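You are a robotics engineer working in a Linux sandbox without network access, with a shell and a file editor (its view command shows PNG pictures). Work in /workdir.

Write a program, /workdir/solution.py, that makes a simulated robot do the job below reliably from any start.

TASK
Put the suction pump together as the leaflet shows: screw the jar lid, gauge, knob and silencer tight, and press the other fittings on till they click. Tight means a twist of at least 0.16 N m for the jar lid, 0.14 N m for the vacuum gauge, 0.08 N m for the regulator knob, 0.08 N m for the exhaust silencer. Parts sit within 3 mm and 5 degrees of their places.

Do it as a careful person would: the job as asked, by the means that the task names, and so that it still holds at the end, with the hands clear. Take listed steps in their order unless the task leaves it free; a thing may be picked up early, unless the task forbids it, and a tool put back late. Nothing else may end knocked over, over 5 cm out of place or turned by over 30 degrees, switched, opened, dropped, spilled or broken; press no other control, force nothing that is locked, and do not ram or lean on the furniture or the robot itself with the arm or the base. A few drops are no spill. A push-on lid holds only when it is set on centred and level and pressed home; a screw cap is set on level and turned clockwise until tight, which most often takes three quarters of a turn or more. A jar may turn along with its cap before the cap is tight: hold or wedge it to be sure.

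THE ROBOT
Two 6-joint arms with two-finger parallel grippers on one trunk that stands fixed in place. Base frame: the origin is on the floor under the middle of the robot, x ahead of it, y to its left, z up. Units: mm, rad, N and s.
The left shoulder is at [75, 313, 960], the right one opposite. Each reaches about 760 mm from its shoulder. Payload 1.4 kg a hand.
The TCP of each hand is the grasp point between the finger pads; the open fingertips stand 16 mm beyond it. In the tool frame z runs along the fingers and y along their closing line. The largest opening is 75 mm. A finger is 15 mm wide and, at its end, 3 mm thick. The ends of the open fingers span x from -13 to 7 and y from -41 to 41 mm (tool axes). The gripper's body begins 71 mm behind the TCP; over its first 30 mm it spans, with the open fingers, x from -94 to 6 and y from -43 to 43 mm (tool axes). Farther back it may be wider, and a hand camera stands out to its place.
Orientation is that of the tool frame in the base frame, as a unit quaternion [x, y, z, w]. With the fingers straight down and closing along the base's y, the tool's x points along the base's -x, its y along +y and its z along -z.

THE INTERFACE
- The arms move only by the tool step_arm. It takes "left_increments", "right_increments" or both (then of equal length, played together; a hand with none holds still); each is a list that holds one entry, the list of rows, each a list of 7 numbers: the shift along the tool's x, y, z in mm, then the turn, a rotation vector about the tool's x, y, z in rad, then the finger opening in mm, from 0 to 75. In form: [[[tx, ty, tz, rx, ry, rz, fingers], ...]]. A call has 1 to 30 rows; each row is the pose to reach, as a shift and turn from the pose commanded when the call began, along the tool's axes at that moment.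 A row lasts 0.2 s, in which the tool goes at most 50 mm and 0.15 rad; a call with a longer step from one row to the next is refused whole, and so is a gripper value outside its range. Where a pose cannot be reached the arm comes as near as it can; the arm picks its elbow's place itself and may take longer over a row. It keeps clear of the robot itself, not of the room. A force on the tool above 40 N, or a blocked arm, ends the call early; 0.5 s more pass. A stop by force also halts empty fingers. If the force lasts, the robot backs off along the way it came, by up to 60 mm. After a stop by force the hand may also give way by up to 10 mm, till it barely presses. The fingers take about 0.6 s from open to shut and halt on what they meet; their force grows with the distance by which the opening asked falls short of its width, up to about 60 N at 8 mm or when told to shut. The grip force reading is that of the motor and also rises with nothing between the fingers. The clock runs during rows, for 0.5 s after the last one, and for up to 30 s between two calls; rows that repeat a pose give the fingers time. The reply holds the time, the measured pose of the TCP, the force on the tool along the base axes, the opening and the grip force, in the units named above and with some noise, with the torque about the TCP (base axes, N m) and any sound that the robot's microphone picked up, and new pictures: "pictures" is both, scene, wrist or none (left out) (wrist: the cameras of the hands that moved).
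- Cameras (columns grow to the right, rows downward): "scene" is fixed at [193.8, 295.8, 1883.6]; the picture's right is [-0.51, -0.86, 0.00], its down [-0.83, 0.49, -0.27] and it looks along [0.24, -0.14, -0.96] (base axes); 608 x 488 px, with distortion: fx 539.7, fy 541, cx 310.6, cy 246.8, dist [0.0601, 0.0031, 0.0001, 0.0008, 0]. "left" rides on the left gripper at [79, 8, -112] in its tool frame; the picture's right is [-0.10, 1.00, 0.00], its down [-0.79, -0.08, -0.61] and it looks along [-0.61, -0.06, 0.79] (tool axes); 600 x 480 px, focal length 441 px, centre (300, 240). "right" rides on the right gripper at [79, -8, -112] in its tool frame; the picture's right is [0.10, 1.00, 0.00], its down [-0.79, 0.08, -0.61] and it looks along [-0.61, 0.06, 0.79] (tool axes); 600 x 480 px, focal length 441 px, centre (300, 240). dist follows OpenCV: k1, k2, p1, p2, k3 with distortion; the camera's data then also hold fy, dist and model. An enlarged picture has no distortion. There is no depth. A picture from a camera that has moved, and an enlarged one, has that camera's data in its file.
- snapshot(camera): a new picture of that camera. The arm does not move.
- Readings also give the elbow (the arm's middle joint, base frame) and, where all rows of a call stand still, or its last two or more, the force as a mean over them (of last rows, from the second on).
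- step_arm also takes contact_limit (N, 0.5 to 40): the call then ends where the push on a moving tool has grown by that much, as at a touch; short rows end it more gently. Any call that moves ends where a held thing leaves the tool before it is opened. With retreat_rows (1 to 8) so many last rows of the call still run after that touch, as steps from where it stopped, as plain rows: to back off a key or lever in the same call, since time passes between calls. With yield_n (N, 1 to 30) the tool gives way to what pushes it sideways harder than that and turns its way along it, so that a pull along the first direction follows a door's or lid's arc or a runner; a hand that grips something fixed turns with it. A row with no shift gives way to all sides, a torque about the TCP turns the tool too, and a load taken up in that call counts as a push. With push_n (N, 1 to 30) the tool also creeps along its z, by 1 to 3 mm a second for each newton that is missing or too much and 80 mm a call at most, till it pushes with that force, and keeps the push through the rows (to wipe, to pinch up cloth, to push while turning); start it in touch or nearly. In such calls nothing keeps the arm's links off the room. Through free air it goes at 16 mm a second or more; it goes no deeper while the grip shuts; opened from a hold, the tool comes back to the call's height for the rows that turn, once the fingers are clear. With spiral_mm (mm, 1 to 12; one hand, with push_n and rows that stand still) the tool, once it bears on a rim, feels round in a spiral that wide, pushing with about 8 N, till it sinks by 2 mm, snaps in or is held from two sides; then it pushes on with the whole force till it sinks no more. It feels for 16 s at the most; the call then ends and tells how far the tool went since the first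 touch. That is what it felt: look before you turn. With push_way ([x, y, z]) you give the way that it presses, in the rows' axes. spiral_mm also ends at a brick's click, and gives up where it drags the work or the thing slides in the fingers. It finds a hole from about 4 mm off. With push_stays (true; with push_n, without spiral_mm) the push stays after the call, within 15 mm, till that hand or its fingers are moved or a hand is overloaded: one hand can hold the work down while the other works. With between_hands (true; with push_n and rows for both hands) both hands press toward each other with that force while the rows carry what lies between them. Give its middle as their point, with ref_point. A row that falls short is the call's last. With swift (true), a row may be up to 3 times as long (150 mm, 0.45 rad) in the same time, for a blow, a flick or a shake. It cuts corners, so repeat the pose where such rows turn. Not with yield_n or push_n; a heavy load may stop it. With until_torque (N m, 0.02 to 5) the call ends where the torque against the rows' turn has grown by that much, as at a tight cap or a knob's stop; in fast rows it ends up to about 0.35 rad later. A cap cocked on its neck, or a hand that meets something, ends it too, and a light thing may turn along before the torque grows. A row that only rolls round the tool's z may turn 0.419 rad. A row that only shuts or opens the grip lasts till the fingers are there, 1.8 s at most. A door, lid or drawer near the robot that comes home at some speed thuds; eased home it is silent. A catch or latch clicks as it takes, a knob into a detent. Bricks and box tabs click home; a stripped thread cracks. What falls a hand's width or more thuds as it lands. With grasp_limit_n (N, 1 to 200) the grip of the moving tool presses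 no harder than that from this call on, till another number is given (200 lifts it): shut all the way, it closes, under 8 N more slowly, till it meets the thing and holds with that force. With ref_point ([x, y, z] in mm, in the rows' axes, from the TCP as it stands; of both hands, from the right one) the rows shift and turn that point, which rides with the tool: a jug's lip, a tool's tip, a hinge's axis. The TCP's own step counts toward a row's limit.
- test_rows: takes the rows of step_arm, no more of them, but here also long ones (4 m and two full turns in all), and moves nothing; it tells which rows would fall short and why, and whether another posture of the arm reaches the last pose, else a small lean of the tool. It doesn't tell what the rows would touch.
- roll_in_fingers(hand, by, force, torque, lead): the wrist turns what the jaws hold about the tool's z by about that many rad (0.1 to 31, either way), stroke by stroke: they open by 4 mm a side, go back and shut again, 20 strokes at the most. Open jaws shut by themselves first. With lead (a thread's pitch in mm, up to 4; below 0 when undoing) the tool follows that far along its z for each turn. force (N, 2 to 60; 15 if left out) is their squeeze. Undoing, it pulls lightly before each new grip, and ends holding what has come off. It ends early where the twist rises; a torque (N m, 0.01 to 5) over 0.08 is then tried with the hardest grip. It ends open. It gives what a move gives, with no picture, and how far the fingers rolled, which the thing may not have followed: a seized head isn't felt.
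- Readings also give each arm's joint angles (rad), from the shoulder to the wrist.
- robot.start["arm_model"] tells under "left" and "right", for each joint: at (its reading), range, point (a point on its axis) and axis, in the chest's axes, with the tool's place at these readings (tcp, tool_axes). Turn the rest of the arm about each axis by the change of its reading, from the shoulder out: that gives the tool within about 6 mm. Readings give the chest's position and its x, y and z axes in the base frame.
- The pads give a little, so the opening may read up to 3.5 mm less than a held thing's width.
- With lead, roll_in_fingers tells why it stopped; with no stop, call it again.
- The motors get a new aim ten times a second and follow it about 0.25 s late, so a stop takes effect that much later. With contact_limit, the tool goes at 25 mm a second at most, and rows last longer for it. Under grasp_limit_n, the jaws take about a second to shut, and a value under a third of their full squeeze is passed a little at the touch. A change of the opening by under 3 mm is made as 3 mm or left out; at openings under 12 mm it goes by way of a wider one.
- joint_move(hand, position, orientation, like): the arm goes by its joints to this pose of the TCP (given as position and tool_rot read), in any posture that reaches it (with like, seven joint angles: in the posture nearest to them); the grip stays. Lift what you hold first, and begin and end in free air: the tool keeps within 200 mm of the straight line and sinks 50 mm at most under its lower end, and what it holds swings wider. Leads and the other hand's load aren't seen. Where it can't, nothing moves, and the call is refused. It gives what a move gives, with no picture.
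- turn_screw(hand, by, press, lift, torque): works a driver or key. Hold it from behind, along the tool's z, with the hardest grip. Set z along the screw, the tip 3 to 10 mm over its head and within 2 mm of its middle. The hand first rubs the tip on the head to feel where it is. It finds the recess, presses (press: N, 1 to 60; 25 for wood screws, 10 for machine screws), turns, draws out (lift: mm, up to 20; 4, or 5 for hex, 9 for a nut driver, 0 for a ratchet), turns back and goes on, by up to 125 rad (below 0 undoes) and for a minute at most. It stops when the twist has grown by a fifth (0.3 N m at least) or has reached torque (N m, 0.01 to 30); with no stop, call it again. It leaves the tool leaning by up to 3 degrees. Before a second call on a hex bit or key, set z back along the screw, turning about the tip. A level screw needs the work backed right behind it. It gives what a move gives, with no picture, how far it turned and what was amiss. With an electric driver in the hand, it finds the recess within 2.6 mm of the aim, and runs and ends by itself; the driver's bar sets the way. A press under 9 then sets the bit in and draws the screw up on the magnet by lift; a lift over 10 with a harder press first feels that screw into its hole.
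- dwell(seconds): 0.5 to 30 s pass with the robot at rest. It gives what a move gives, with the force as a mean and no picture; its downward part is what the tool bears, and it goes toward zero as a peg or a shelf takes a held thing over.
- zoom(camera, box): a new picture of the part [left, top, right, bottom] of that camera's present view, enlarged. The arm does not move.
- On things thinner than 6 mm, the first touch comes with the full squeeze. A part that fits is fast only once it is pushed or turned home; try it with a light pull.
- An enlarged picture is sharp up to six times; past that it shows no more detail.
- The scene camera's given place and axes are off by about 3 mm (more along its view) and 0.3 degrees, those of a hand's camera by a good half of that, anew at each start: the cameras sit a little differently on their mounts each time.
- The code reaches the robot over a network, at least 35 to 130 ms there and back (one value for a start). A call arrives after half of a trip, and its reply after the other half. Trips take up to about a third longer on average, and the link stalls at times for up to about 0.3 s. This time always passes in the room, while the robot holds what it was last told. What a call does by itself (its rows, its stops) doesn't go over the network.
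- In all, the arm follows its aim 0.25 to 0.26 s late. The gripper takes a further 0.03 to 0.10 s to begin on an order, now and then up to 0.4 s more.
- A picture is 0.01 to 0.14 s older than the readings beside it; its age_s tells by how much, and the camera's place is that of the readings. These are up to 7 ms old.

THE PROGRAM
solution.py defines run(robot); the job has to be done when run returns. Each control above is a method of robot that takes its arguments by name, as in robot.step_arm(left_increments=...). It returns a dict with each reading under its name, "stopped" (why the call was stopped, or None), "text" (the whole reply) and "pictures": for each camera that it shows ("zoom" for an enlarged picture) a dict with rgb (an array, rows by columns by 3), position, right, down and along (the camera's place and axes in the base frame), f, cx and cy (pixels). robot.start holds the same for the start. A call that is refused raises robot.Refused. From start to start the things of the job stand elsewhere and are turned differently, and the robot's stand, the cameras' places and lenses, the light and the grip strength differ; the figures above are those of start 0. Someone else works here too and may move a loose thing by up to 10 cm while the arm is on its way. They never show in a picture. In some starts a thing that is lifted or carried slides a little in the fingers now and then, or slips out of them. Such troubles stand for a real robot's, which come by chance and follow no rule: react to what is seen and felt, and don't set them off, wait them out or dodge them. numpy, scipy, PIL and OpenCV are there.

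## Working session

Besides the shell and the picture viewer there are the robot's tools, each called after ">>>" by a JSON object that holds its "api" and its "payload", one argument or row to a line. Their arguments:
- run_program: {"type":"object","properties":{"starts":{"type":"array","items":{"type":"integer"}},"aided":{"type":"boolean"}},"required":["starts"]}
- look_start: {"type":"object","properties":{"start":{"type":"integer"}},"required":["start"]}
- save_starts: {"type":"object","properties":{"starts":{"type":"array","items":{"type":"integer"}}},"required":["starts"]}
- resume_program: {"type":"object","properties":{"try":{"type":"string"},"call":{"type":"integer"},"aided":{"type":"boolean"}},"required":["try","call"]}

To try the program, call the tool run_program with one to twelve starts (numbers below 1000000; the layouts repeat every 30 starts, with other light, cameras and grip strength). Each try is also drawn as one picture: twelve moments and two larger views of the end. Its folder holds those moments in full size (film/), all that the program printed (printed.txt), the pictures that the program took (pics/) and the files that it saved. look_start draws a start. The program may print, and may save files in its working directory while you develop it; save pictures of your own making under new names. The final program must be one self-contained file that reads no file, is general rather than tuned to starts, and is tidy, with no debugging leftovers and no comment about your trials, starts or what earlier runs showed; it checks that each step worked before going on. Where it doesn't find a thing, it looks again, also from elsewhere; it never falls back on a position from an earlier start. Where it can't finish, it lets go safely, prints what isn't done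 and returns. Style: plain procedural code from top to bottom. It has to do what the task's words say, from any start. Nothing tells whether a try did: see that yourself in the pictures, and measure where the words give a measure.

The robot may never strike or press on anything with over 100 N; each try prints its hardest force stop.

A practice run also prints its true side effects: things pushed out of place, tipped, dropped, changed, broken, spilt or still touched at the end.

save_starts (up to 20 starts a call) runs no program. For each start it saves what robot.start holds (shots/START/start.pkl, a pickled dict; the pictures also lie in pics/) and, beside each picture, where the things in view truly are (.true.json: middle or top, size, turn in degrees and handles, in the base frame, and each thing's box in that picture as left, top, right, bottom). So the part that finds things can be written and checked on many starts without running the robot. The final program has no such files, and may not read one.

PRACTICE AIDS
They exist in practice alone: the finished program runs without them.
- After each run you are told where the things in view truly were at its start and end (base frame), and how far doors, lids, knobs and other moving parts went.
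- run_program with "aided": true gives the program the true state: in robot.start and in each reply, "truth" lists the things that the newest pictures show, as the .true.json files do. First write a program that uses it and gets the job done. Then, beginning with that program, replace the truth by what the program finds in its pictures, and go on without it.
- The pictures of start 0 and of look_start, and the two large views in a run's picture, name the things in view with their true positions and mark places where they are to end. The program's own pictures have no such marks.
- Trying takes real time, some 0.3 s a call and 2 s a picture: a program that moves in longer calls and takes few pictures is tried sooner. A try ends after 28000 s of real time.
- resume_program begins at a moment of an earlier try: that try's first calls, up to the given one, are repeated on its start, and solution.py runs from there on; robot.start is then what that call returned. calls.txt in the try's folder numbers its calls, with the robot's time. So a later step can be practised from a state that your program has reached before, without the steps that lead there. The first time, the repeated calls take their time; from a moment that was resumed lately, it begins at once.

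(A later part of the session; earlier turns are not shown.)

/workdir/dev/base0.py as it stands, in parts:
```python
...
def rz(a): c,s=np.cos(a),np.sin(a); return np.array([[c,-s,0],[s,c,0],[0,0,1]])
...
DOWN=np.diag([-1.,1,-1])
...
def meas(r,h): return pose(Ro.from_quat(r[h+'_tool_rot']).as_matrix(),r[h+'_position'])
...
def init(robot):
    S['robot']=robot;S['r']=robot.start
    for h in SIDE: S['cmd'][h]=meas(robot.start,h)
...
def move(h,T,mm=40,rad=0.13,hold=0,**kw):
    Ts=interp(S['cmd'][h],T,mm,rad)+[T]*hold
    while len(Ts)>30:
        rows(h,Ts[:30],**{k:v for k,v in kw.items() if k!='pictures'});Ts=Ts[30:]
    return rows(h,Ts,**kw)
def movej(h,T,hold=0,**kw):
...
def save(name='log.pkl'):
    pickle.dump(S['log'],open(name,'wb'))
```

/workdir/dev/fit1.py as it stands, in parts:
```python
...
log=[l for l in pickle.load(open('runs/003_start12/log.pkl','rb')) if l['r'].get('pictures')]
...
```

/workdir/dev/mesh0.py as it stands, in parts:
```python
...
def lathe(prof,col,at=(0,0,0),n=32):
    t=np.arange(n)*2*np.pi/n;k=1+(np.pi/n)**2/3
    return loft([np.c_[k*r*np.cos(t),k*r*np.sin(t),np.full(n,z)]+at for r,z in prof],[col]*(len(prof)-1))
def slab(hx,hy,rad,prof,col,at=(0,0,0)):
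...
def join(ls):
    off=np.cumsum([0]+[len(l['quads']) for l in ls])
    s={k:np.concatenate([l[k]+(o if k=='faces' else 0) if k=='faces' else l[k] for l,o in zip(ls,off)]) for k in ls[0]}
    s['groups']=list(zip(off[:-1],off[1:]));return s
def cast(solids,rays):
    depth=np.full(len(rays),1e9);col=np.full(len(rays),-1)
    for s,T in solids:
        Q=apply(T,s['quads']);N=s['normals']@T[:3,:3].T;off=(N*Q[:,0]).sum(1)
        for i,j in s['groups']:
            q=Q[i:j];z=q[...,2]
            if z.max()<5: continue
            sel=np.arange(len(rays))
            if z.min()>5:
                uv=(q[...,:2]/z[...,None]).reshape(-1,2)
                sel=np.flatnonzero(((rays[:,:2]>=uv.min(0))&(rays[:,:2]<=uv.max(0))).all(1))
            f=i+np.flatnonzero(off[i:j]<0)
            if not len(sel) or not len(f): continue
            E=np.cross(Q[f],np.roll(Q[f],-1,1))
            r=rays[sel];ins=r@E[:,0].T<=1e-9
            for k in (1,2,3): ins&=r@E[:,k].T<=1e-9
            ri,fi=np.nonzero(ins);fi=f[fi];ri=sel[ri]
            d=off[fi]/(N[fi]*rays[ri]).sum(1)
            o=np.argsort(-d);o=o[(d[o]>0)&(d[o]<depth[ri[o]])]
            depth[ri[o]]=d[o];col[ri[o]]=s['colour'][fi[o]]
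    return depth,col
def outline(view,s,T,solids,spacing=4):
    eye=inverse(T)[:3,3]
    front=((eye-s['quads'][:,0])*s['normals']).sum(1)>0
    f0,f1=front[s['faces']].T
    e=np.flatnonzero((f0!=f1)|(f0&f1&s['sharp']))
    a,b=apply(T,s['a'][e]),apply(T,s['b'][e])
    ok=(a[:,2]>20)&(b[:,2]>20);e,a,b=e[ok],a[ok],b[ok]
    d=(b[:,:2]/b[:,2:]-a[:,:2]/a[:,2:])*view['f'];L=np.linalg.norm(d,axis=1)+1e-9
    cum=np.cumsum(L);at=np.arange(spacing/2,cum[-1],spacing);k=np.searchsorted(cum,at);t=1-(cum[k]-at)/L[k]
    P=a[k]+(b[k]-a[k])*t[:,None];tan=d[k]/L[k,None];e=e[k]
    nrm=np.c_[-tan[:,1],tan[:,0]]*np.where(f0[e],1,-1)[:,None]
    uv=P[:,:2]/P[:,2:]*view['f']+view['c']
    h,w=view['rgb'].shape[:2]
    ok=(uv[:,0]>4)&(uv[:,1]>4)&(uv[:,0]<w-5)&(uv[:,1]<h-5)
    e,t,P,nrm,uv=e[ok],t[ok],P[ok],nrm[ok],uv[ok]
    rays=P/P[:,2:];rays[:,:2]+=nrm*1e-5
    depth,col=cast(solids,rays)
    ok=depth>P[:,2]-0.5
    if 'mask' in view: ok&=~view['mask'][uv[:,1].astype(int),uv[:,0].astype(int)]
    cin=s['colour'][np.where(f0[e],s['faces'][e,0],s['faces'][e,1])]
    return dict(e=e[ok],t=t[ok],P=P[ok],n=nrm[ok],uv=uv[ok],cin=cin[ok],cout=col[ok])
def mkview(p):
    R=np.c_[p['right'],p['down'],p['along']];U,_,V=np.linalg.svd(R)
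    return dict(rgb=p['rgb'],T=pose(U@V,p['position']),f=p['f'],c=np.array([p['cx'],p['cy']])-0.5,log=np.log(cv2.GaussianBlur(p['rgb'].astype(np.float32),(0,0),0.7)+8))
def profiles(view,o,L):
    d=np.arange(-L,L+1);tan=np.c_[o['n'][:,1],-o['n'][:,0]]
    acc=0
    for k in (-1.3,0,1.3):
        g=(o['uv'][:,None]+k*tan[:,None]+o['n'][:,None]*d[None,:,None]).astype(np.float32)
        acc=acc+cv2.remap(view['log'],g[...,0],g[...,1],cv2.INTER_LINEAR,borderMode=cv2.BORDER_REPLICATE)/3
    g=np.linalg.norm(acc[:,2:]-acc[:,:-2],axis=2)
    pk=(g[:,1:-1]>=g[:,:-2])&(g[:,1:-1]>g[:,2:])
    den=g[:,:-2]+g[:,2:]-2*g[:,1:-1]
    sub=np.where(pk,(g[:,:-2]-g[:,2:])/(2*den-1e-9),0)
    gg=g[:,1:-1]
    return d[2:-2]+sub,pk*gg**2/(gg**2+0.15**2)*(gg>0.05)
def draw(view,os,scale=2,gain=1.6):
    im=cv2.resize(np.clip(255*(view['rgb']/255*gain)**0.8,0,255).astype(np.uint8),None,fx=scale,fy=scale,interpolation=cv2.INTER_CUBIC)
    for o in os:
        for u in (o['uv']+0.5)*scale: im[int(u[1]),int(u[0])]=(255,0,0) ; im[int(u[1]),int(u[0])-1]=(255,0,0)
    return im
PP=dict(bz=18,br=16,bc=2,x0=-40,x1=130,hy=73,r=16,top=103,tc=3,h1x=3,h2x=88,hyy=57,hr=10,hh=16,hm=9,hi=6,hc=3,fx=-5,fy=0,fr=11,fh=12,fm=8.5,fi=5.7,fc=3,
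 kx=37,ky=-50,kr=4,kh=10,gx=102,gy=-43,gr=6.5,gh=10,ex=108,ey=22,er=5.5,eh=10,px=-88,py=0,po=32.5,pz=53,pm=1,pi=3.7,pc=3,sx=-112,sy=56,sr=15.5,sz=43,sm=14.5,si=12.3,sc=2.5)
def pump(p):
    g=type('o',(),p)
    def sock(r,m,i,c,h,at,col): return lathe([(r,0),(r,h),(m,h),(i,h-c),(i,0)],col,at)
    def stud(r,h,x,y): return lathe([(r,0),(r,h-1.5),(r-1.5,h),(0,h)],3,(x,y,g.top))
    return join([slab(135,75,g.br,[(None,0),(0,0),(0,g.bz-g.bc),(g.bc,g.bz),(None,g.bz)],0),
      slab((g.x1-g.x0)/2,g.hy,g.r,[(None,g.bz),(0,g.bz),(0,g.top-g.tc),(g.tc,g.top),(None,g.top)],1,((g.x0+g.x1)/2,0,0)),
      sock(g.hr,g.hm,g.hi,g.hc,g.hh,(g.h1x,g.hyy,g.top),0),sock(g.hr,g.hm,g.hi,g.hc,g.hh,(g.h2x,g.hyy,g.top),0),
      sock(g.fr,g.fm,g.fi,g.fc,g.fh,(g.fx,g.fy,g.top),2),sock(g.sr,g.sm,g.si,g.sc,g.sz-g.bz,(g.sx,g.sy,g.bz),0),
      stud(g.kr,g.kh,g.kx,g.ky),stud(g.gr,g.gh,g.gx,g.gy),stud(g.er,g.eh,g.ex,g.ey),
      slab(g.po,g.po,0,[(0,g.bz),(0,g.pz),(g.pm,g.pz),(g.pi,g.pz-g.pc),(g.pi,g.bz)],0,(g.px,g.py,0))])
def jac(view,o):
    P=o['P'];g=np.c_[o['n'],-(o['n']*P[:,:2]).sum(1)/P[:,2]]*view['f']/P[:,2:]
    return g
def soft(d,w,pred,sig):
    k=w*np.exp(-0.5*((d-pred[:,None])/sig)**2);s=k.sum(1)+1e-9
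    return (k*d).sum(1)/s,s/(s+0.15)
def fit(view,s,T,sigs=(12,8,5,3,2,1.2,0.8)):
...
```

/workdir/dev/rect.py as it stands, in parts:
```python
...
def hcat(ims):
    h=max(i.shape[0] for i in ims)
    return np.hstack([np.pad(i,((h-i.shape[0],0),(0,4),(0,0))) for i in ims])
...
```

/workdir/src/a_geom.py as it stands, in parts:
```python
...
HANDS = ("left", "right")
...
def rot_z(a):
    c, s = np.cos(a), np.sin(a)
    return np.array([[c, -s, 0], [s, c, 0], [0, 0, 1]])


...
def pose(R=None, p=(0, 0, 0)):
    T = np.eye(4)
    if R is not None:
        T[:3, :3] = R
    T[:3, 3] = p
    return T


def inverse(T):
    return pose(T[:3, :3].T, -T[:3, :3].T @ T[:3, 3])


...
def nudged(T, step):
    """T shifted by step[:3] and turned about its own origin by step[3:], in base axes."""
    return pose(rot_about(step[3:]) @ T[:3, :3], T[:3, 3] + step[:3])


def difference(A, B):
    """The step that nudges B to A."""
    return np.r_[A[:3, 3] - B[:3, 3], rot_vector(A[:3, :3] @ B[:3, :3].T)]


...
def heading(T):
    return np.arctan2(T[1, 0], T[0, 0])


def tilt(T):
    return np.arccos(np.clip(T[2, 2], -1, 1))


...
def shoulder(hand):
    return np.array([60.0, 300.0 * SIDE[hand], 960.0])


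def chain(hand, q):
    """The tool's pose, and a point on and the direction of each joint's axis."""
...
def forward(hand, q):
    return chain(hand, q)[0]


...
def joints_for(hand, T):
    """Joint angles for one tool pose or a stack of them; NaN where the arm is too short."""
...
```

```bash
cd /workdir; cat >> dev/mesh0.py <<'EOF'
def fitdims(make,P,data,sigs=(3,2,1.5,1,1,0.7,0.7),fixed=(),lam=3):
    """data: list of [view,T]; each has a free pose"""
    keys=[k for k in P if k not in fixed]
    for sig in sigs:
        s=make(P);ds=[]
        for k in keys:
            s2=make({**P,k:P[k]+0.01});ds.append(((s2['a']-s['a'])/0.01,(s2['b']-s['b'])/0.01))
        DA=np.stack([d[0] for d in ds],1);DB=np.stack([d[1] for d in ds],1)
        obs=[]
        for v,T in data:
            o=outline(v,s,T,[(s,T)],3);sg=sig*v.get('scale',1);d,w=profiles(v,o,int(2.5*sg+4));g=jac(v,o)
            D=DA[o['e']]*(1-o['t'])[:,None,None]+DB[o['e']]*o['t'][:,None,None]
            obs.append((d,w,np.c_[g,np.cross(o['P']-T[:3,3],g)],np.einsum('nkj,nj->nk',D,g@T[:3,:3]),sg))
        y=np.zeros(len(keys));xs=np.zeros((len(data),6))
        for it in range(8):
            H=np.eye(len(keys))*lam*sig**2;b=np.zeros(len(keys));st=[];rs=[]
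            for (d,w,J,K,sg),x in zip(obs,xs):
                m,W=soft(d,w,J@x+K@y,sg);rs.append((W*(m-J@x-K@y)**2).sum()/W.sum())
                A=np.linalg.inv(J.T@(J*W[:,None])+np.diag([.1,.1,.1,1000,1000,1000]));B=J.T@(K*W[:,None]);c=J.T@(W*m)
                H+=K.T@(K*W[:,None])-B.T@A@B;b+=K.T@(W*m)-B.T@A@c;st.append((A,B,c))
            y=np.linalg.solve(H,b);xs=[A@(c-B@y) for A,B,c in st]
        for k,dy in zip(keys,y): P[k]+=dy
        for dd,x in zip(data,xs): dd[1]=nudged(dd[1],x)
    print('rms',np.sqrt(np.mean(rs)),' '.join(f'{k}={P[k]:.2f}' for k in keys))
EOF
cat > dev/fit2.py <<'EOF'
exec(open('/workdir/dev/mesh0.py').read())
import pickle,time
from PIL import Image
from rect import hcat,vcat
out=pickle.load(open('dev/fit1.pkl','rb'))
data=[[v,T] for l,v,T in out]
fitdims(pump,PP,data,(4,3,2,1.5))
s=pump(PP)
for k in (0,10,19):
    t,c=pickle.load(open(f'runs/005_start{k}/z.pkl','rb'))['pump unit']
    v=mkview(c);T=inverse(v['T'])@pose(rot_z(np.radians(t['yaw'])),(*t['centre'][:2],740))
    T=fit(v,s,T)[0];data.append([v,T])
fitdims(pump,PP,data,(2,1.5,1,1,.7,.7,.7))
pickle.dump((PP,[(l,v,d[1]) for (l,v,T),d in zip(out,data)]),open('dev/fit2.pkl','wb'))
s=pump(PP)
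for v,T in data[-3:]: print((v['T']@T)[:3,3],np.degrees(heading(v['T']@T)),np.degrees(tilt(v['T']@T)))
ims=[draw(v,[outline(v,s,T,[(s,T)])],1.5) for v,T in [data[7],data[-1]]]
Image.fromarray(hcat(ims)).save('v/a.png')
EOF
time python3 dev/fit2.py
```

```text
rms 0.6350190504682837 bz=17.32 br=12.85 bc=-0.02 x0=-37.53 x1=138.05 hy=75.17 r=13.34 top=100.21 tc=0.01 h1x=6.02 h2x=90.73 hyy=60.48 hr=8.71 hh=19.26 hm=8.24 hi=8.14 hc=-0.65 fx=-2.56 fy=-0.21 fr=10.60 fh=16.27 fm=8.48 fi=6.14 fc=3.19 kx=40.98 ky=-51.28 kr=3.72 kh=14.11 gx=106.08 gy=-43.20 gr=6.06 gh=13.81 ex=112.06 ey=23.89 er=4.99 eh=13.92 px=-86.98 py=0.51 po=32.43 pz=54.21 pm=0.08 pi=2.97 pc=4.06 sx=-111.45 sy=55.13 sr=14.84 sz=45.04 sm=14.59 si=14.33 sc=-0.28
rms 0.5333322418835654 bz=18.15 br=13.75 bc=0.08 x0=-37.13 x1=139.63 hy=75.54 r=13.58 top=101.07 tc=0.01 h1x=6.52 h2x=91.72 hyy=60.74 hr=8.30 hh=20.23 hm=8.01 hi=9.19 hc=1.45 fx=-2.05 fy=-0.29 fr=10.76 fh=16.11 fm=8.16 fi=6.19 fc=2.85 kx=41.77 ky=-51.41 kr=3.65 kh=14.52 gx=107.27 gy=-43.52 gr=5.97 gh=14.08 ex=113.42 ey=23.94 er=4.91 eh=14.29 px=-86.79 py=0.68 po=32.69 pz=54.75 pm=0.05 pi=3.99 pc=2.37 sx=-111.64 sy=55.65 sr=14.32 sz=46.17 sm=14.32 si=14.38 sc=0.21
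[496.237 196.39  721.717] 84.06214515243474 0.46849218800768344
[511.646  34.703 738.264] -163.45115724335795 0.7294420925660435
[442.461 177.591 728.937] -83.05844428600658 0.2928772889300782
real	0m8.332s
user	0m10.907s
sys	0m0.732s
```

View /workdir/v/a.png

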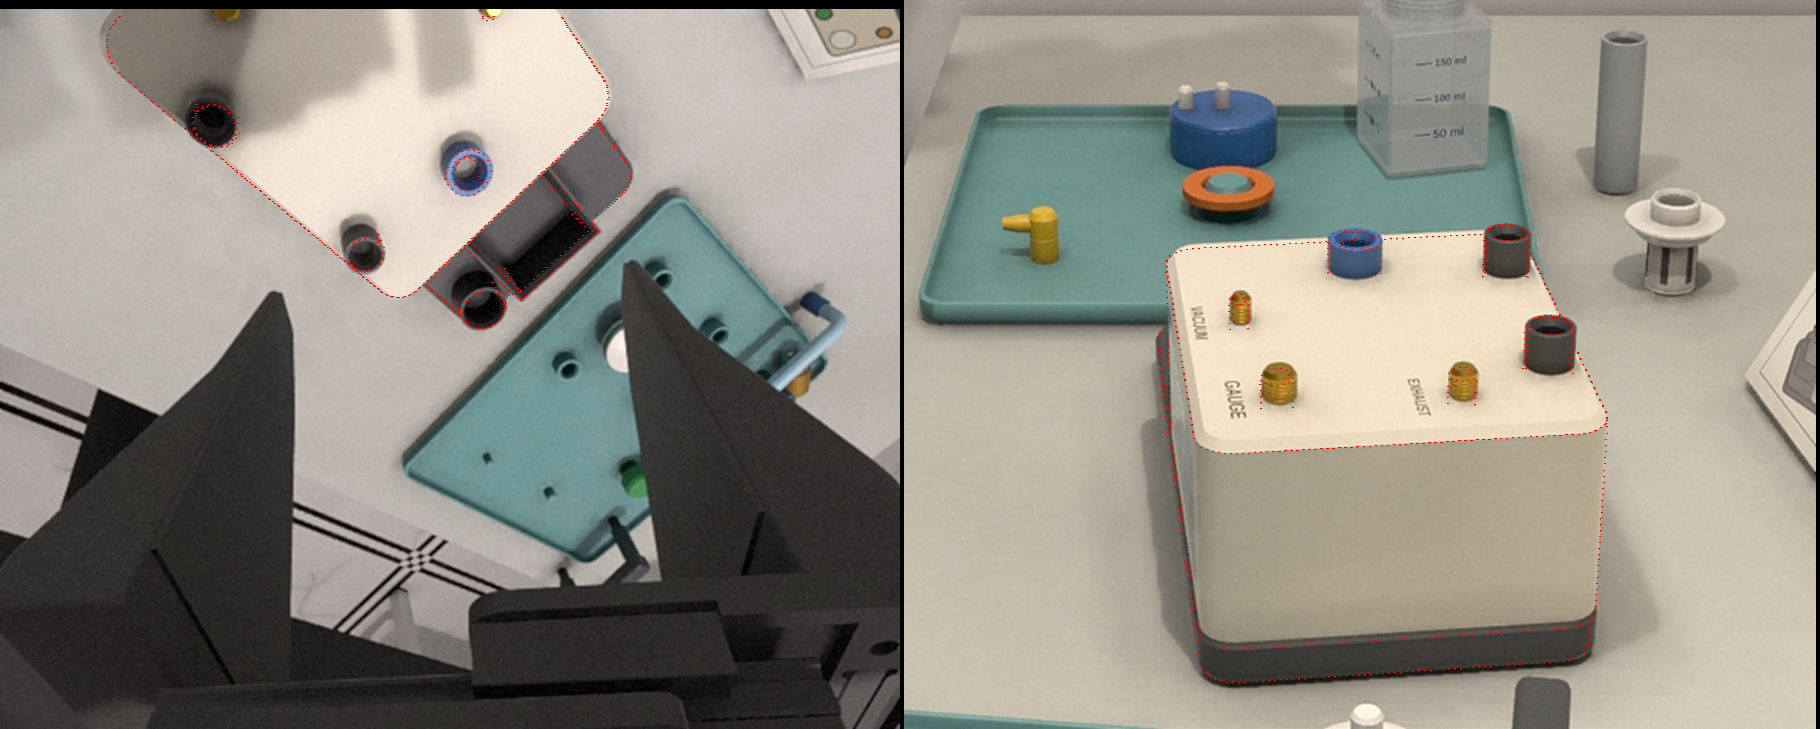

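```bash
cd /workdir; python3 - <<'EOF'
s=open('dev/mesh0.py').read()
s=s.replace("col=np.full(len(rays),-1)","col=np.full(len(rays),-1);nz=np.ones(len(rays))")
s=s.replace("col[ri[o]]=s['colour'][fi[o]]","col[ri[o]]=s['colour'][fi[o]];nz[ri[o]]=s['normals'][fi[o],2]")
s=s.replace("return depth,col","return depth,col,nz").replace("depth,col=cast","depth,col,nz=cast")
s=s.replace("    return dict(e=e[ok]","    ok&=(cin!=col)|(np.abs(nz-s['normals'][np.where(f0[e],s['faces'][e,0],s['faces'][e,1]),2])>0.5)\n    return dict(e=e[ok]")
s=s.replace("lathe([(r,0),(r,h),(m,h),(i,h-c),(i,0)]","lathe([(i,0),(r,0),(r,h),(m,h),(i,h-c),(i,0),(r,0)]").replace("lathe([(r,0),(r,h-1.5)","lathe([(0,0),(r,0),(r,h-1.5)")
s=s.replace("x0=-40,x1=130","x0=-38,x1=134").replace("h1x=3,h2x=88,hyy=57","h1x=4,h2x=88,hyy=58").replace("kx=37,","kx=39,").replace("gx=102","gx=103").replace("ex=108","ex=109")
open('dev/mesh0.py','w').write(s)
s=open('dev/fit2.py').read()
s=s.replace("(4,3,2,1.5))","(3,2,1.5),('tc','bc','hm','hc','fm','fc','pm','pc','sm','sc','hi','si'))").replace("(2,1.5,1,1,.7,.7,.7))","(1.5,1,1,1,.7,.7,.7,.7,.7,.7),('tc','bc','hm','fm','pm','sm'))")
open('dev/fit2.py','w').write(s)
EOF
python3 dev/fit1.py >/dev/null; python3 dev/fit2.py
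```

```text
rms 0.5687002188578094 bz=18.78 br=12.19 x0=-38.16 x1=137.59 hy=75.30 r=13.60 top=102.46 h1x=5.28 h2x=90.42 hyy=60.74 hr=9.13 hh=15.76 fx=-3.13 fy=-0.31 fr=10.65 fh=12.51 fi=6.37 kx=40.56 ky=-51.39 kr=3.57 kh=11.31 gx=105.61 gy=-43.25 gr=5.84 gh=11.23 ex=111.68 ey=23.91 er=4.77 eh=11.17 px=-87.72 py=0.13 po=32.69 pz=53.35 pi=4.06 sx=-112.04 sy=54.75 sr=15.83 sz=42.98
rms 0.48242617536908494 bz=20.34 br=12.08 x0=-37.93 x1=138.30 hy=75.43 r=13.68 top=104.02 h1x=5.42 h2x=90.75 hyy=60.81 hr=9.24 hh=15.46 hi=5.91 hc=2.45 fx=-2.85 fy=-0.32 fr=10.72 fh=12.50 fi=6.27 fc=2.42 kx=40.89 ky=-51.36 kr=3.59 kh=11.42 gx=106.04 gy=-43.25 gr=5.87 gh=11.23 ex=112.14 ey=24.01 er=4.79 eh=11.27 px=-87.57 py=0.11 po=32.84 pz=54.57 pi=4.21 pc=2.58 sx=-111.98 sy=54.76 sr=16.15 sz=44.38 si=12.29 sc=2.22
[494.739 197.38  725.948] 84.0174223403035 0.21189552246398685
[513.821  39.659 735.91 ] -163.48876250305725 0.31908262352220723
[442.326 177.999 729.204] -82.96171838801033 0.3865926630946506
```

View /workdir/v/a.png

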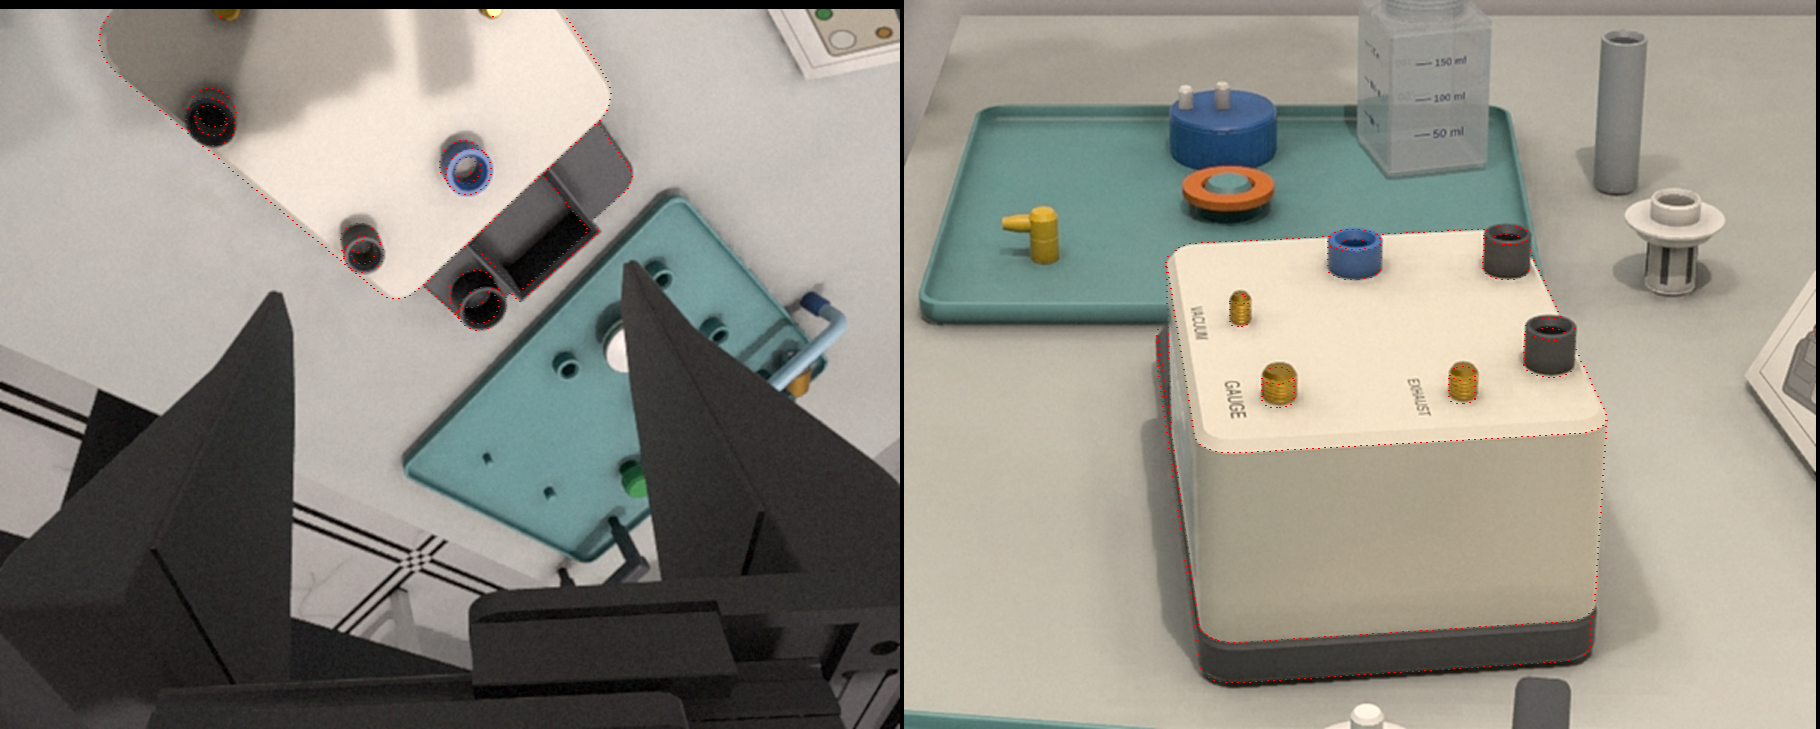

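```bash
cd /workdir; python3 - <<'EOF'
s=open('dev/mesh0.py').read()
s=s.replace("log=np.log(cv2.GaussianBlur(p['rgb'].astype(np.float32),(0,0),0.7)+8))","log=np.log(cv2.GaussianBlur(p['rgb'].astype(np.float32),(0,0),0.7)+8),lin=cv2.GaussianBlur(p['rgb'].astype(np.float32),(0,0),0.6))")
s=s.replace("cv2.remap(view['log']","cv2.remap(view['lin']").replace("    gg=g[:,1:-1]\n","    gg=g[:,1:-1]/(acc[:,2:-2].mean(2)+15)\n")
i=s.index('PP=dict');j=s.index('def pump')
s=s[:i]+'''PP=dict(bz=20,br=14,bc=2,x0=-39,x1=133,hy=73,r=13,top=103,tc=3,h1x=3,h2x=87,hyy=59.5,hr=9.5,hh=16,hm=8.7,hi=5.7,hc=2.5,fx=-5,fy=0,fr=11,fh=12,fm=8.5,fi=5.7,fc=2.5,
 kx=38,ky=-50,kr=4,kh=11,gx=102,gy=-42,gr=6.3,gh=11,ex=108,ey=24,er=5.3,eh=11,px=-88,py=0,po=32.5,pz=55,pm=1,pi=4,pc=2.5,sx=-112,sy=54,sr=16,sz=45,sm=15,si=12.3,sc=2.5)
'''+s[j:]
open('dev/mesh0.py','w').write(s)
s=open('dev/fit2.py').read()
s=s.replace("(3,2,1.5),","(1.5,),")
open('dev/fit2.py','w').write(s)
EOF
python3 dev/fit1.py >/dev/null; python3 dev/fit2.py
cat > dev/fit3.py <<'EOF'
exec(open('/workdir/dev/mesh0.py').read())
import pickle
PP,out=pickle.load(open('dev/fit2.pkl','rb'))
W=pose(rot_z(np.radians(84)),(529,104,740))
for l,v,T in out:
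    h=l['h'];r=l['r'];M=pose(Rotation.from_quat(r[h+'_tool_rot']).as_matrix(),r[h+'_position'])
    mount=inverse(M)@v['T'];Tt=W@inverse(T)@inverse(mount);q=joints_for(h,M)
    print(h[0],q.round(2),np.round(difference(Tt,M)*[1,1,1,57,57,57],1),np.round((joints_for(h,Tt)-q)*1000),np.round((joints_for(h,l['cmd'])-q)*1000))
EOF
python3 dev/fit3.py | sed 's/  */ /g'
```

```text
rms 0.563053409405847 bz=18.66 br=12.92 x0=-39.01 x1=134.98 hy=74.59 r=13.30 top=101.61 h1x=3.68 h2x=88.26 hyy=60.22 hr=9.22 hh=15.90 fx=-4.48 fy=-0.29 fr=10.73 fh=12.75 fi=6.27 kx=38.96 ky=-50.84 kr=3.93 kh=11.43 gx=103.36 gy=-42.68 gr=6.20 gh=11.40 ex=109.37 ey=23.85 er=5.07 eh=11.22 px=-88.24 py=0.09 po=32.36 pz=53.28 pi=4.00 sx=-112.36 sy=54.21 sr=15.65 sz=43.56
rms 0.43474114726219965 bz=20.51 br=12.66 x0=-37.67 x1=138.20 hy=75.27 r=13.53 top=103.94 h1x=5.41 h2x=90.69 hyy=60.72 hr=9.38 hh=15.92 hi=5.89 hc=2.48 fx=-2.81 fy=-0.27 fr=10.85 fh=13.08 fi=6.35 fc=2.84 kx=40.92 ky=-51.22 kr=3.95 kh=11.71 gx=105.94 gy=-43.05 gr=6.20 gh=11.66 ex=112.06 ey=24.05 er=5.08 eh=11.62 px=-87.40 py=0.10 po=32.85 pz=55.09 pi=4.02 pc=3.07 sx=-111.74 sy=54.81 sr=16.11 sz=45.07 si=12.40 sc=2.50
[494.528 197.364 726.697] 83.9753286019105 0.23614382928856845
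[513.431  38.426 736.186] -163.5620515546367 0.24688958867796273
[442.272 177.145 729.564] -82.97825991557858 0.32883428631146316
l [0.21 0.76 0.97 1.19 1.31 0.5 ] [-1.2 4.2 4.2 -1.8 2.6 -0.3] [-22. 46. -87. 85. -44. -19.] [ -8. 42. -54. 2. -19. 10.]
l [0.43 0.64 1.05 1.25 1.71 1.55] [-0.1 5.5 -0.6 -1.2 2.8 -0. ] [-26. 34. -56. 57. -44. -19.] [ 3. -13. -14. 27. 14. 18.]
l [ 0.2 0.63 1. 1.3 1.31 -0.1 ] [-2.5 4.1 2. -1.8 2.8 -0. ] [-23. 40. -67. 73. -45. -17.] [ -3. -29. -17. 10. -19. -17.]
l [0.24 0.58 1.24 1.04 1.37 0.59] [-1.1 6.3 2.2 -1.8 2.8 -0.2] [-29. 35. -59. 70. -48. -21.] [ 9. -25. -4. -10. 16. 21.]
l [ 0.8 0.5 1.31 1.09 2.17 -0.07] [-1.7 9.3 -5.3 0.1 3.5 -0.1] [-27. 3. 1. 28. -47. -23.] [ 5. -34. 20. 14. 24. -17.]
l [0.46 0.12 1.67 0.88 1.68 0.57] [-3.8 5. -1.3 -0.7 3. -1. ] [-27. 17. -24. 48. -50. -26.] [ -8. -25. 17. -19. -13. 13.]
l [ 0.43 0.22 1.49 0.99 1.61 -1.45] [-2.2 7.8 -1.9 -0.8 2.9 -0.4] [-33. 16. -34. 59. -47. -23.] [ -7. 18. -22. 16. -13. -20.]
l [ 0.39 0.56 0.94 1.37 1.54 -1.91] [-0.1 7.4 -0.9 -1. 2.9 -0.1] [-29. 46. -88. 84. -41. -22.] [ -4. 22. -17. 10. -14. -13.]
l [0.05 0.56 1.21 1.19 1.1 0.91] [ 0.8 4. 7.4 -2.3 2.1 -0.2] [-22. 44. -81. 84. -46. -21.] [ -4. -15. 20. -19. -20. 17.]
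l [ 0.39 0.61 1.03 1.2 1.55 -0.11] [-2.7 7.2 0.8 -1.4 3. -0. ] [-29. 26. -50. 64. -49. -17.] [ 2. 26. -20. 9. 14. -15.]
l [ 0.22 0.55 1.19 1.1 1.32 -0.19] [-2.4 7.3 0.7 -1.7 2.8 0.1] [-31. 30. -48. 64. -46. -19.] [ 6. -29. 15. -13. -18. -12.]
l [0.33 0.3 1.43 1.06 1.49 1.9 ] [ 1.5 5.8 2.2 -1.4 3. -0.2] [-32. 40. -68. 73. -48. -22.] [ 8. -27. 13. -11. 12. 19.]
l [0.49 0.56 1.07 1.25 1.77 1. ] [-1.3 5.5 0.5 -1.1 3. 0.1] [-26. 30. -53. 59. -46. -14.] [ 5. 28. -31. 21. 17. -14.]
l [0.54 0.78 0.88 1.29 1.94 1. ] [-0.8 6.5 -2. -0.9 3.2 0.2] [-26. 35. -59. 59. -45. -16.] [ 4. 20. -32. 21. 21. 7.]
l [0.28 0.65 1.06 1.23 1.48 1.16] [-0.7 3.8 2. -1.4 2.6 -0.1] [-20. 41. -72. 71. -39. -17.] [ 3. -26. 3. -7. -15. 20.]
l [0.44 0.37 1.41 1.03 1.67 1.46] [-2. 3.1 -0.1 -1.1 3. -0.7] [-22. 27. -44. 55. -47. -20.] [ 1. -19. 20. -18. 19. 23.]
l [0.35 0.43 1.41 1.02 1.6 1.77] [-0.3 4. 1.6 -1.3 2.9 -0.3] [-25. 34. -60. 68. -44. -19.] [ -3. 27. -29. -12. -13. 21.]
l [ 0.24 0.42 1.51 0.83 1.19 -1.42] [-2.5 7.1 -1.9 -1.3 2.7 -0.2] [-30. 24. -37. 63. -43. -22.] [ -7. -9. 17. -20. -21. -13.]
l [ 0.57 0.14 1.86 0.57 1.8 -0.8 ] [-1.2 9.7 -6.7 -0.4 3.2 -1.2] [-41. 5. -4. 36. -63. -35.] [ 3. -14. 13. -14. 21. 19.]
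l [0.2 0.53 1.04 1.31 1.34 0.62] [-1.7 3.7 5.5 -1.8 2.5 -0.4] [-23. 41. -79. 79. -45. -20.] [ -6. 21. -14. 8. -20. 16.]
l [ 0.37 0.57 1.04 1.27 1.45 -1.75] [-0.5 10. -1.1 -1.3 2.9 0.2] [-36. 35. -65. 74. -46. -22.] [ 8. 21. 10. -12. 13. -17.]
l [0.5 0.82 0.72 1.36 1.77 0.14] [-2. 7.6 -0.5 -1. 3.1 0. ] [-27. 37. -71. 70. -45. -17.] [ 5. 29. -24. 17. 18. 18.]
r [0.86 0.65 0.93 1.16 1.83 1.89] [-11.2 17.7 12.9 2. -2. -2. ] [ 51. -3. -28. 3. 38. 80.] [ -0. 15. -9. -24. 19. 14.]
r [ 0.58 0.83 0.6 1.27 1.34 -0.68] [-6. 3.7 8. 0.8 -2. -1.9] [ 19. -91. 141. -97. 31. 45.] [ -5. 18. -8. 10. -17. -14.]
r [ 1.04 0.77 1.14 0.84 2.15 -1.8 ] [-9.2 6.5 11.2 2.7 -2.2 -2.1] [ 29. -10. -6. -6. 36. 68.] [ 5. -38. 22. -20. 26. -13.]
r [ 0.95 0.78 1.13 0.77 2. -1.21] [-11.1 5.5 9. 2.2 -2.4 -1.7] [ 31. -37. 47. -41. 40. 55.] [ -6. -37. 9. -25. -16. 12.]
r [0.49 0.82 0.92 0.97 1.2 0.6 ] [-10.4 5.7 7.9 0.6 -2. -2. ] [ 25. -98. 148. -103. 34. 54.] [ -5. -20. -8. 12. -23. 15.]
r [ 0.66 0.72 0.94 1.03 1.46 -0.99] [-5.9 1.4 9.3 1.2 -2.2 -2.4] [ 18. -68. 93. -73. 35. 50.] [ 10. -37. -10. 18. 15. -14.]
r [ 0.9 0.72 0.8 1.17 1.89 -0.55] [-11.1 6.5 9.1 2.3 -2. -2.1] [ 31. -47. 55. -40. 34. 63.] [ 2. 16. -2. 8. 18. 15.]
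r [0.85 0.8 0.87 1.02 1.94 1.32] [-13.4 15.6 9.3 2.3 -2.1 -1.7] [ 46. -35. 44. -36. 36. 72.] [ -9. 19. 24. -23. 17. 12.]
r [0.63 0.47 1.45 0.65 1.48 1.34] [-11.2 10. 12.6 1.3 -1.8 -1.9] [ 42. -55. 49. -38. 43. 63.] [ -4. -37. 16. -13. -17. 12.]
r [ 0.49 0.48 1.44 0.68 1.16 -1.95] [-2.7 0. 12.9 0.7 -1.8 -2.1] [ 13. -47. 39. -42. 30. 42.] [ -8. -31. -14. 17. -15. -14.]
r [ 0.78 0.53 1.23 0.82 1.65 -1.36] [-8.4 3. 13.2 1.9 -2.4 -2.1] [ 27. -51. 50. -47. 41. 50.] [ 4. 28. -31. 27. 22. 15.]
r [ 0.79 0.61 1.11 0.87 1.7 -0.45] [-9.7 4.2 9.2 1.9 -2. -2.1] [ 27. -57. 69. -53. 36. 53.] [ 2. 19. -19. 15. 13. 12.]
r [0.52 0.81 0.73 1.18 1.26 0.92] [-10.4 8. 10.3 0.8 -2.1 -2. ] [ 31. -104. 151. -102. 34. 58.] [ -6. 21. -6. 11. -16. 14.]
r [0.52 0.49 1.62 0.35 1.26 0.65] [-12. 5. 9.9 1.1 -1.6 -2. ] [ 30. -71. 85. -63. 42. 53.] [ 1. -30. 18. -24. -11. -13.]
r [0.77 0.48 1.39 0.73 1.72 1.42] [-11.1 12.2 12.1 2. -1.8 -2. ] [ 45. -38. 29. -27. 42. 70.] [ 6. -7. -25. 24. 19. 16.]
r [0.78 0.59 1.23 0.74 1.73 0.09] [-10.8 5.7 8.1 2.1 -1.8 -2.3] [ 29. -56. 72. -53. 36. 60.] [ 9. 23. -23. -10. 14. -16.]
r [0.47 0.53 1.27 0.82 1.21 0.26] [-9.6 4. 9.4 0.7 -1.9 -2.1] [ 24. -76. 89. -65. 35. 52.] [ 2. -35. 18. 17. -20. 10.]
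r [0.69 1.04 0.33 1.35 1.62 1.19] [-4.6 15.5 5.7 1.6 -1.7 -1.7] [ 32. -61. 110. -87. 23. 57.] [ 3. 22. -9. 12. 15. 12.]
r [0.62 1. 0.61 1.21 1.5 1.67] [-6.5 13.7 8.2 0.9 -2.4 -1.9] [ 37. -70. 110. -87. 35. 62.] [ -6. -37. 12. -17. -13. 14.]
r [0.52 0.75 1.12 0.74 1.19 0.08] [-9.9 3.4 7.2 0.6 -1.6 -2. ] [ 21. -79. 116. -83. 34. 49.] [ -8. -39. 21. -19. -18. -16.]
r [ 0.91 0.78 0.94 0.89 1.94 -0.45] [-11.2 5.5 7.3 2.6 -1.9 -2.1] [ 28. -53. 77. -57. 32. 61.] [ 2. 17. 2. -0. 20. -12.]
r [ 0.64 0.72 0.9 1.08 1.43 -1.37] [-5.3 2.2 11.1 0.9 -2.4 -2.3] [ 20. -63. 80. -66. 38. 48.] [ -3. -25. -21. 17. -15. -18.]
```

```bash
cd /workdir; python3 - <<'EOF'
s=open('dev/mesh0.py').read()
s=s.replace("x1=133,hy=73","bx0=-135,bx1=135,by=75,b0=0,x1=134,hy=74").replace("slab(135,75,g.br,[(None,0),(0,0),(0,g.bz-g.bc),(g.bc,g.bz),(None,g.bz)],0)","slab((g.bx1-g.bx0)/2,g.by,g.br,[(None,g.b0),(0,g.b0),(0,g.bz-g.bc),(g.bc,g.bz),(None,g.bz)],0,((g.bx0+g.bx1)/2,0,0))")
open('dev/mesh0.py','w').write(s)
s=open('dev/fit2.py').read()
s=s.replace("('tc',","('x1','hy','top','tc',").replace("(1.5,1,1,1,.7,.7,.7,.7,.7,.7)","(1.5,1,1,1,.7,.7,.7,.7,.7,.7,.5,.5,.5,.5)")
open('dev/fit2.py','w').write(s)
EOF
python3 dev/fit1.py >/dev/null; python3 dev/fit2.py
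cat > dev/fit3.py <<'EOF'
exec(open('/workdir/dev/mesh0.py').read())
import pickle
from scipy.optimize import least_squares
PP,out=pickle.load(open('dev/fit2.pkl','rb'))
s=pump(PP)
W=pose(rot_z(np.radians(84)),(529,104,740))
for hand in HANDS:
  D=[]
  for l,v,T in out:
    h=l['h'];r=l['r']
    if h!=hand: continue
    M=pose(Rotation.from_quat(r[h+'_tool_rot']).as_matrix(),r[h+'_position'])
    T,o,w,res=fit(v,s,T,(.7,.7));g=jac(v,o);J=np.c_[g,np.cross(o['P']-T[:3,3],g)]
    D.append([inverse(M)@v['T'],v['T'],T,np.linalg.cholesky(J.T@(J*w[:,None])/w.sum()).T,joints_for(h,l['cmd'])])
  mount=pose(Rotation.from_matrix([d[0][:3,:3] for d in D]).mean().as_matrix(),np.mean([d[0][:3,3] for d in D],0))
  print(hand,mount[:3,3],mount[:3,:3].T.round(5).ravel().tolist(),np.std([d[0][:3,3] for d in D],0))
  def grav(q):
    T,P,A=chain(hand,q);cs=[(P[1]+P[2])/2,(P[2]+P[3])/2,(P[3]+P[4])/2,P[4]+T[:3,2]*60];ms=[1.2,0.85,0.45,0.9];t=np.zeros(6)
    for j in range(1,6):
        for k in range(4):
            if k+1>=j or k==3: t[j]+=A[j]@np.cross(cs[k]-P[j],[0,0,-9.81e-3*ms[k]])
    return t
  def pred(x,d):
    q=joints_for(hand,d[1]@inverse(mount));lag=np.clip((d[4]-q)/[.007,.025,.022,.015,.018,.015],-1,1)
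    T=forward(hand,q+x[:6]+x[18:24]*grav(q)+x[24:30]*lag+x[30:36]*(q-[.5,.5,1.2,1,1.57,0]))
    B=pose(None,shoulder(hand));T=nudged(B,x[6:12])@inverse(B)@T
    return inverse(T@nudged(mount,x[12:18]))@W
  base=[.05]*6+[.5,.5,.5,.001,.001,.005]+[2]*3+[.004]*3+[1e-6]*18
  for name,ch in [('offs',{}),('base',{6:[5]*3+[.03]*3}),('grav',{18:[.01]*6}),('lag',{24:[.01]*6}),('scale',{30:[.02]*6}),('grav+lag',{18:[.01]*12}),('grav+lag+base',{18:[.01]*12,6:[5]*3+[.03]*3}),('all',{18:[.01]*18,6:[5]*3+[.03]*3})]:
    sg=np.array(base)
    for k,vv in ch.items(): sg[k:k+len(vv)]=vv
    f=lambda y: np.r_[np.concatenate([d[3]@difference(pred(y*sg,d),d[2]) for d in D])/0.15,y]
    r=least_squares(f,np.zeros(36));x=r.x*sg
    print(name,'rms px',np.sqrt((r.fun[:-36]**2).sum()/len(D))*.15,'off',(x[:6]*1e3).round(),'base',(x[6:12]*[1,1,1,1e3,1e3,1e3]).round(1),'cam',(x[12:18]*[1,1,1,1e3,1e3,1e3]).round(1),(x[18:]*1e3).round(1)[sg[18:]>1e-5])
EOF
python3 dev/fit3.py | sed 's/  */ /g'
```

```text
rms 0.5424843326324442 bz=20.76 br=12.66 x0=-38.83 bx0=-134.49 bx1=134.54 by=73.87 b0=1.58 r=13.18 h1x=3.58 h2x=87.46 hyy=59.77 hr=9.14 hh=15.82 fx=-4.56 fy=-0.25 fr=10.64 fh=12.68 fi=6.22 kx=38.54 ky=-50.48 kr=3.92 kh=11.33 gx=102.54 gy=-42.49 gr=6.18 gh=11.26 ex=108.49 ey=23.58 er=5.06 eh=11.09 px=-87.75 py=0.05 po=32.18 pz=54.73 pi=3.99 sx=-111.73 sy=53.90 sr=15.61 sz=45.03
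rms 0.36591876116552924 bz=21.04 br=12.55 x0=-38.81 bx0=-134.35 bx1=133.88 by=73.76 b0=0.75 r=13.29 h1x=3.46 h2x=87.29 hyy=59.69 hr=9.21 hh=15.61 hi=5.82 hc=2.49 fx=-4.57 fy=-0.25 fr=10.66 fh=12.76 fi=6.23 fc=2.67 kx=38.42 ky=-50.32 kr=3.86 kh=11.52 gx=102.35 gy=-42.30 gr=6.09 gh=11.39 ex=108.35 ey=23.64 er=4.99 eh=11.36 px=-87.64 py=0.07 po=32.27 pz=55.00 pi=3.93 pc=3.04 sx=-111.55 sy=53.79 sr=15.83 sz=45.14 si=12.18 sc=2.38
[489.479 200.799 746.061] 83.9256591571 0.20945570499829805
[506.146  22.15  741.399] -163.58077728977275 0.2599681842092055
[442.279 158.744 738.175] -83.00067326576423 0.34205399541555387
left [ 78.192 8.661 -112.82 ] [-0.09798, 0.99519, 1e-05, -0.78706, -0.07748, -0.61199, -0.60905, -0.05997, 0.79086] [0.155 0.168 0.183]
offs rms px 1.2132467967934228 off [-24. -0. 14. 23. -45. -15.] base [ 5.7 -1.6 1.2 1.8 0.1 0.2] cam [-0.8 -1.8 1.7 0.1 1.8 1. ] []
base rms px 1.1889672889103433 off [-15. -17. 17. 23. -46. -11.] base [ 7.3 -0.5 3.2 9.3 14. 5.5] cam [-0.1 -1.4 2.7 1.3 -0.1 0.8] []
grav rms px 1.2158295606078182 off [-23. 12. -25. 29. -45. -14.] base [ 4.2 -0.9 1.9 1.4 -0.3 0.2] cam [-0.8 -2. 2.8 -0.5 1.8 1. ] [-0. -0.6 6. -3.7 2.2 -0. ]
lag rms px 0.7062849713294154 off [-23. 8. 1. 31. -46. -14.] base [ 5.6 -1.3 0.1 1.9 -1.3 0.2] cam [-0.4 -2. 0.9 -0.2 1.2 1. ] [-2.9 -1.7 -0.4 -0.7 -0.8 -3.1]
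scale rms px 1.1784149178902639 off [-25. 18. -23. 43. -45. -14.] base [ 2.1 -0.3 1.3 0.9 -0.1 0.2] cam [-0.6 -1.8 4. 0. 1.8 1. ] [-5.4 2.6 11.8 1.7 -4.9 -2.1]
grav+lag rms px 0.716508788024787 off [-23. 18. -21. 34. -46. -14.] base [ 3.9 -0.6 0.7 1.5 -0.9 0.2] cam [-0.4 -2. 1.6 -0.6 1.5 1.1] [ 0. -0.4 2.4 3.3 -2.3 -0. -2.9 -1.7 -0.2 -0.6 -0.8 -2.9]
grav+lag+base rms px 0.6691139690430542 off [-13. -7. -9. 36. -47. -8.] base [ 8.3 0.4 -1.9 5.9 0.1 4.8] cam [-0.2 -1.5 0.3 1.1 0.6 0.8] [-0. 0.8 2.6 -0.2 -0.1 0. -3. -1.9 -0.6 -0.8 -1. -3.4]
all rms px 0.6557715970688502 off [-13. -22. -6. 36. -47. -8.] base [ 6.9 1.1 -0.9 4.9 -3. 4.8] cam [-0.2 -1.5 1. 0.8 0.9 0.8] [ 0. 3.7 0.1 3.4 -4.6 0. -3. -1.8 -0.7 -0.9 -0.9 -2.8 -1.3 -16.9 3.5 2.3 -3.7 -0.7]
right [ 78.203 -7.793 -112.179] [0.09665, 0.99532, -2e-05, -0.78728, 0.07644, -0.61184, -0.60897, 0.05915, 0.79098] [0.167 0.253 0.138]
offs rms px 1.489501487175715 off [ 12. 7. 11. -61. 11. 48.] base [-8.3 -3.4 4.7 -7.1 -7.5 0.1] cam [ 4.1 -0.1 -1.8 1.9 -1.7 0.2] []
base rms px 1.3590610662333402 off [ 6. 8. 16. -75. 10. 47.] base [-13.2 -3. 12.3 -17.4 -5.4 2.1] cam [ 3.8 -0.6 0.8 0.3 -0.1 0.5] []
grav rms px 1.2467713998809866 off [ 12. -65. 94. -66. 12. 46.] base [-2.7 1.9 0. -7.3 -6.4 0.1] cam [ 3.1 -0.5 -4.4 1. 1.7 0.4] [ -0. 3.7 -7.2 -11. 13. 0. ]
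lag rms px 1.3081145882585303 off [ 12. 4. 9. -55. 13. 47.] base [-7.7 -2.7 2.9 -6.4 -6.8 0.1] cam [ 3.7 -0.1 -2.3 1.1 -0.6 0.3] [-2.5 -0.2 -0.5 -1.3 -2.2 -0.9]
scale rms px 1.2493254877514082 off [ 11. -43. 67. -76. 12. 46.] base [-3.3 1.9 1. -7.5 -6.5 0.1] cam [ 2.9 -0.4 -1.6 1.3 2.4 0.4] [ 4.6 23. -3.1 0.8 -9.4 -0.7]
grav+lag rms px 1.0450936086783797 off [ 12. -66. 97. -66. 14. 46.] base [-2.7 2. -0.4 -6.5 -5.8 0.1] cam [ 2.8 -0.6 -4.2 -0. 2.5 0.5] [ 0. 3.6 -8. -7.9 15.6 -0. -2.1 0. -0.9 -1.2 -1.5 -0.7]
grav+lag+base rms px 0.979634970259426 off [ 1. -64. 95. -67. 11. 38.] base [ -7.4 6.8 -1.6 -4.8 -13.6 0.4] cam [ 2.4 -0.7 -3.8 -0.7 4. 0.5] [-0. 3.9 -7.8 -3.7 22.7 0. -2.1 -0.2 -0.9 -1.1 -1.6 -1. ]
all rms px 0.8021935133254289 off [ -1. -44. 51. -19. 9. 40.] base [ -1.7 10.9 -15.2 -16.3 -5.5 -0.4] cam [ 2.6 -0.7 -4.5 -0.5 3.3 0.5] [ 0. -3.5 0.1 -35. 8.4 0. -2.3 -0.8 -0.8 -1.3 -1.4 -1.2 13.4 30.9 -24.3 -42. 0.3 -0.5]
```

```bash
cd /workdir; cat > solution.py <<'EOF'
import sys; sys.path.insert(0,'/workdir/dev')
from base0 import *
def run(robot):
    init(robot)
    out=[];c=robot.start['pictures']['scene'];h='right'
    def zoom(p,size):
        d=np.array(p)-c['position'];z=d@c['along'];u=d@c['right']/z;v=d@c['down']/z
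        cx=c['cx']+c['f']*u;cy=c['cy']+c['f']*v;w=size*c['f']/z*0.56
        return robot.zoom(camera='scene',box=[int(max(0,cx-w)),int(max(0,cy-w*.8)),int(min(608,cx+w)),int(min(488,cy+w*.8))])['pictures']['zoom']
    for a,g in [(-0.33,75),(-0.33+np.pi/2,75),(-0.33+np.pi/2,0),(-0.33+np.pi/2,35)]:
        T=pose(rz(a)@DOWN,[420,-200,1000])
        r=movej(h,T,hold=4,grip=g,pictures='wrist')
        out.append((meas(r,h),zoom([420,-200,1090],380),zoom([420,-200,1030],200),r))
    movej(h,pose(DOWN,[330,-300,1000]))
    h='left'
    T=pose(rz(-0.6)@DOWN,[438,17,950]);movej(h,T,grip=0,hold=3,pictures='wrist')
    T=pose(rz(-0.6)@DOWN,[438,17,795]);r=move(h,T,mm=10,pictures='both')
    for k in range(6):
        T=T.copy();T[:3,3]+=[-22,18,0]
        r=move(h,T,mm=6,hold=2);print(T[:3,3],r[h+'_position'],r[h+'_mean force'],r[h+'_tool_rot'])
    T=T.copy();T[2,3]=950;move(h,T,mm=10,pictures='both')
    pickle.dump(out,open('z.pkl','wb'))
EOF
```

```text
(no output)
```

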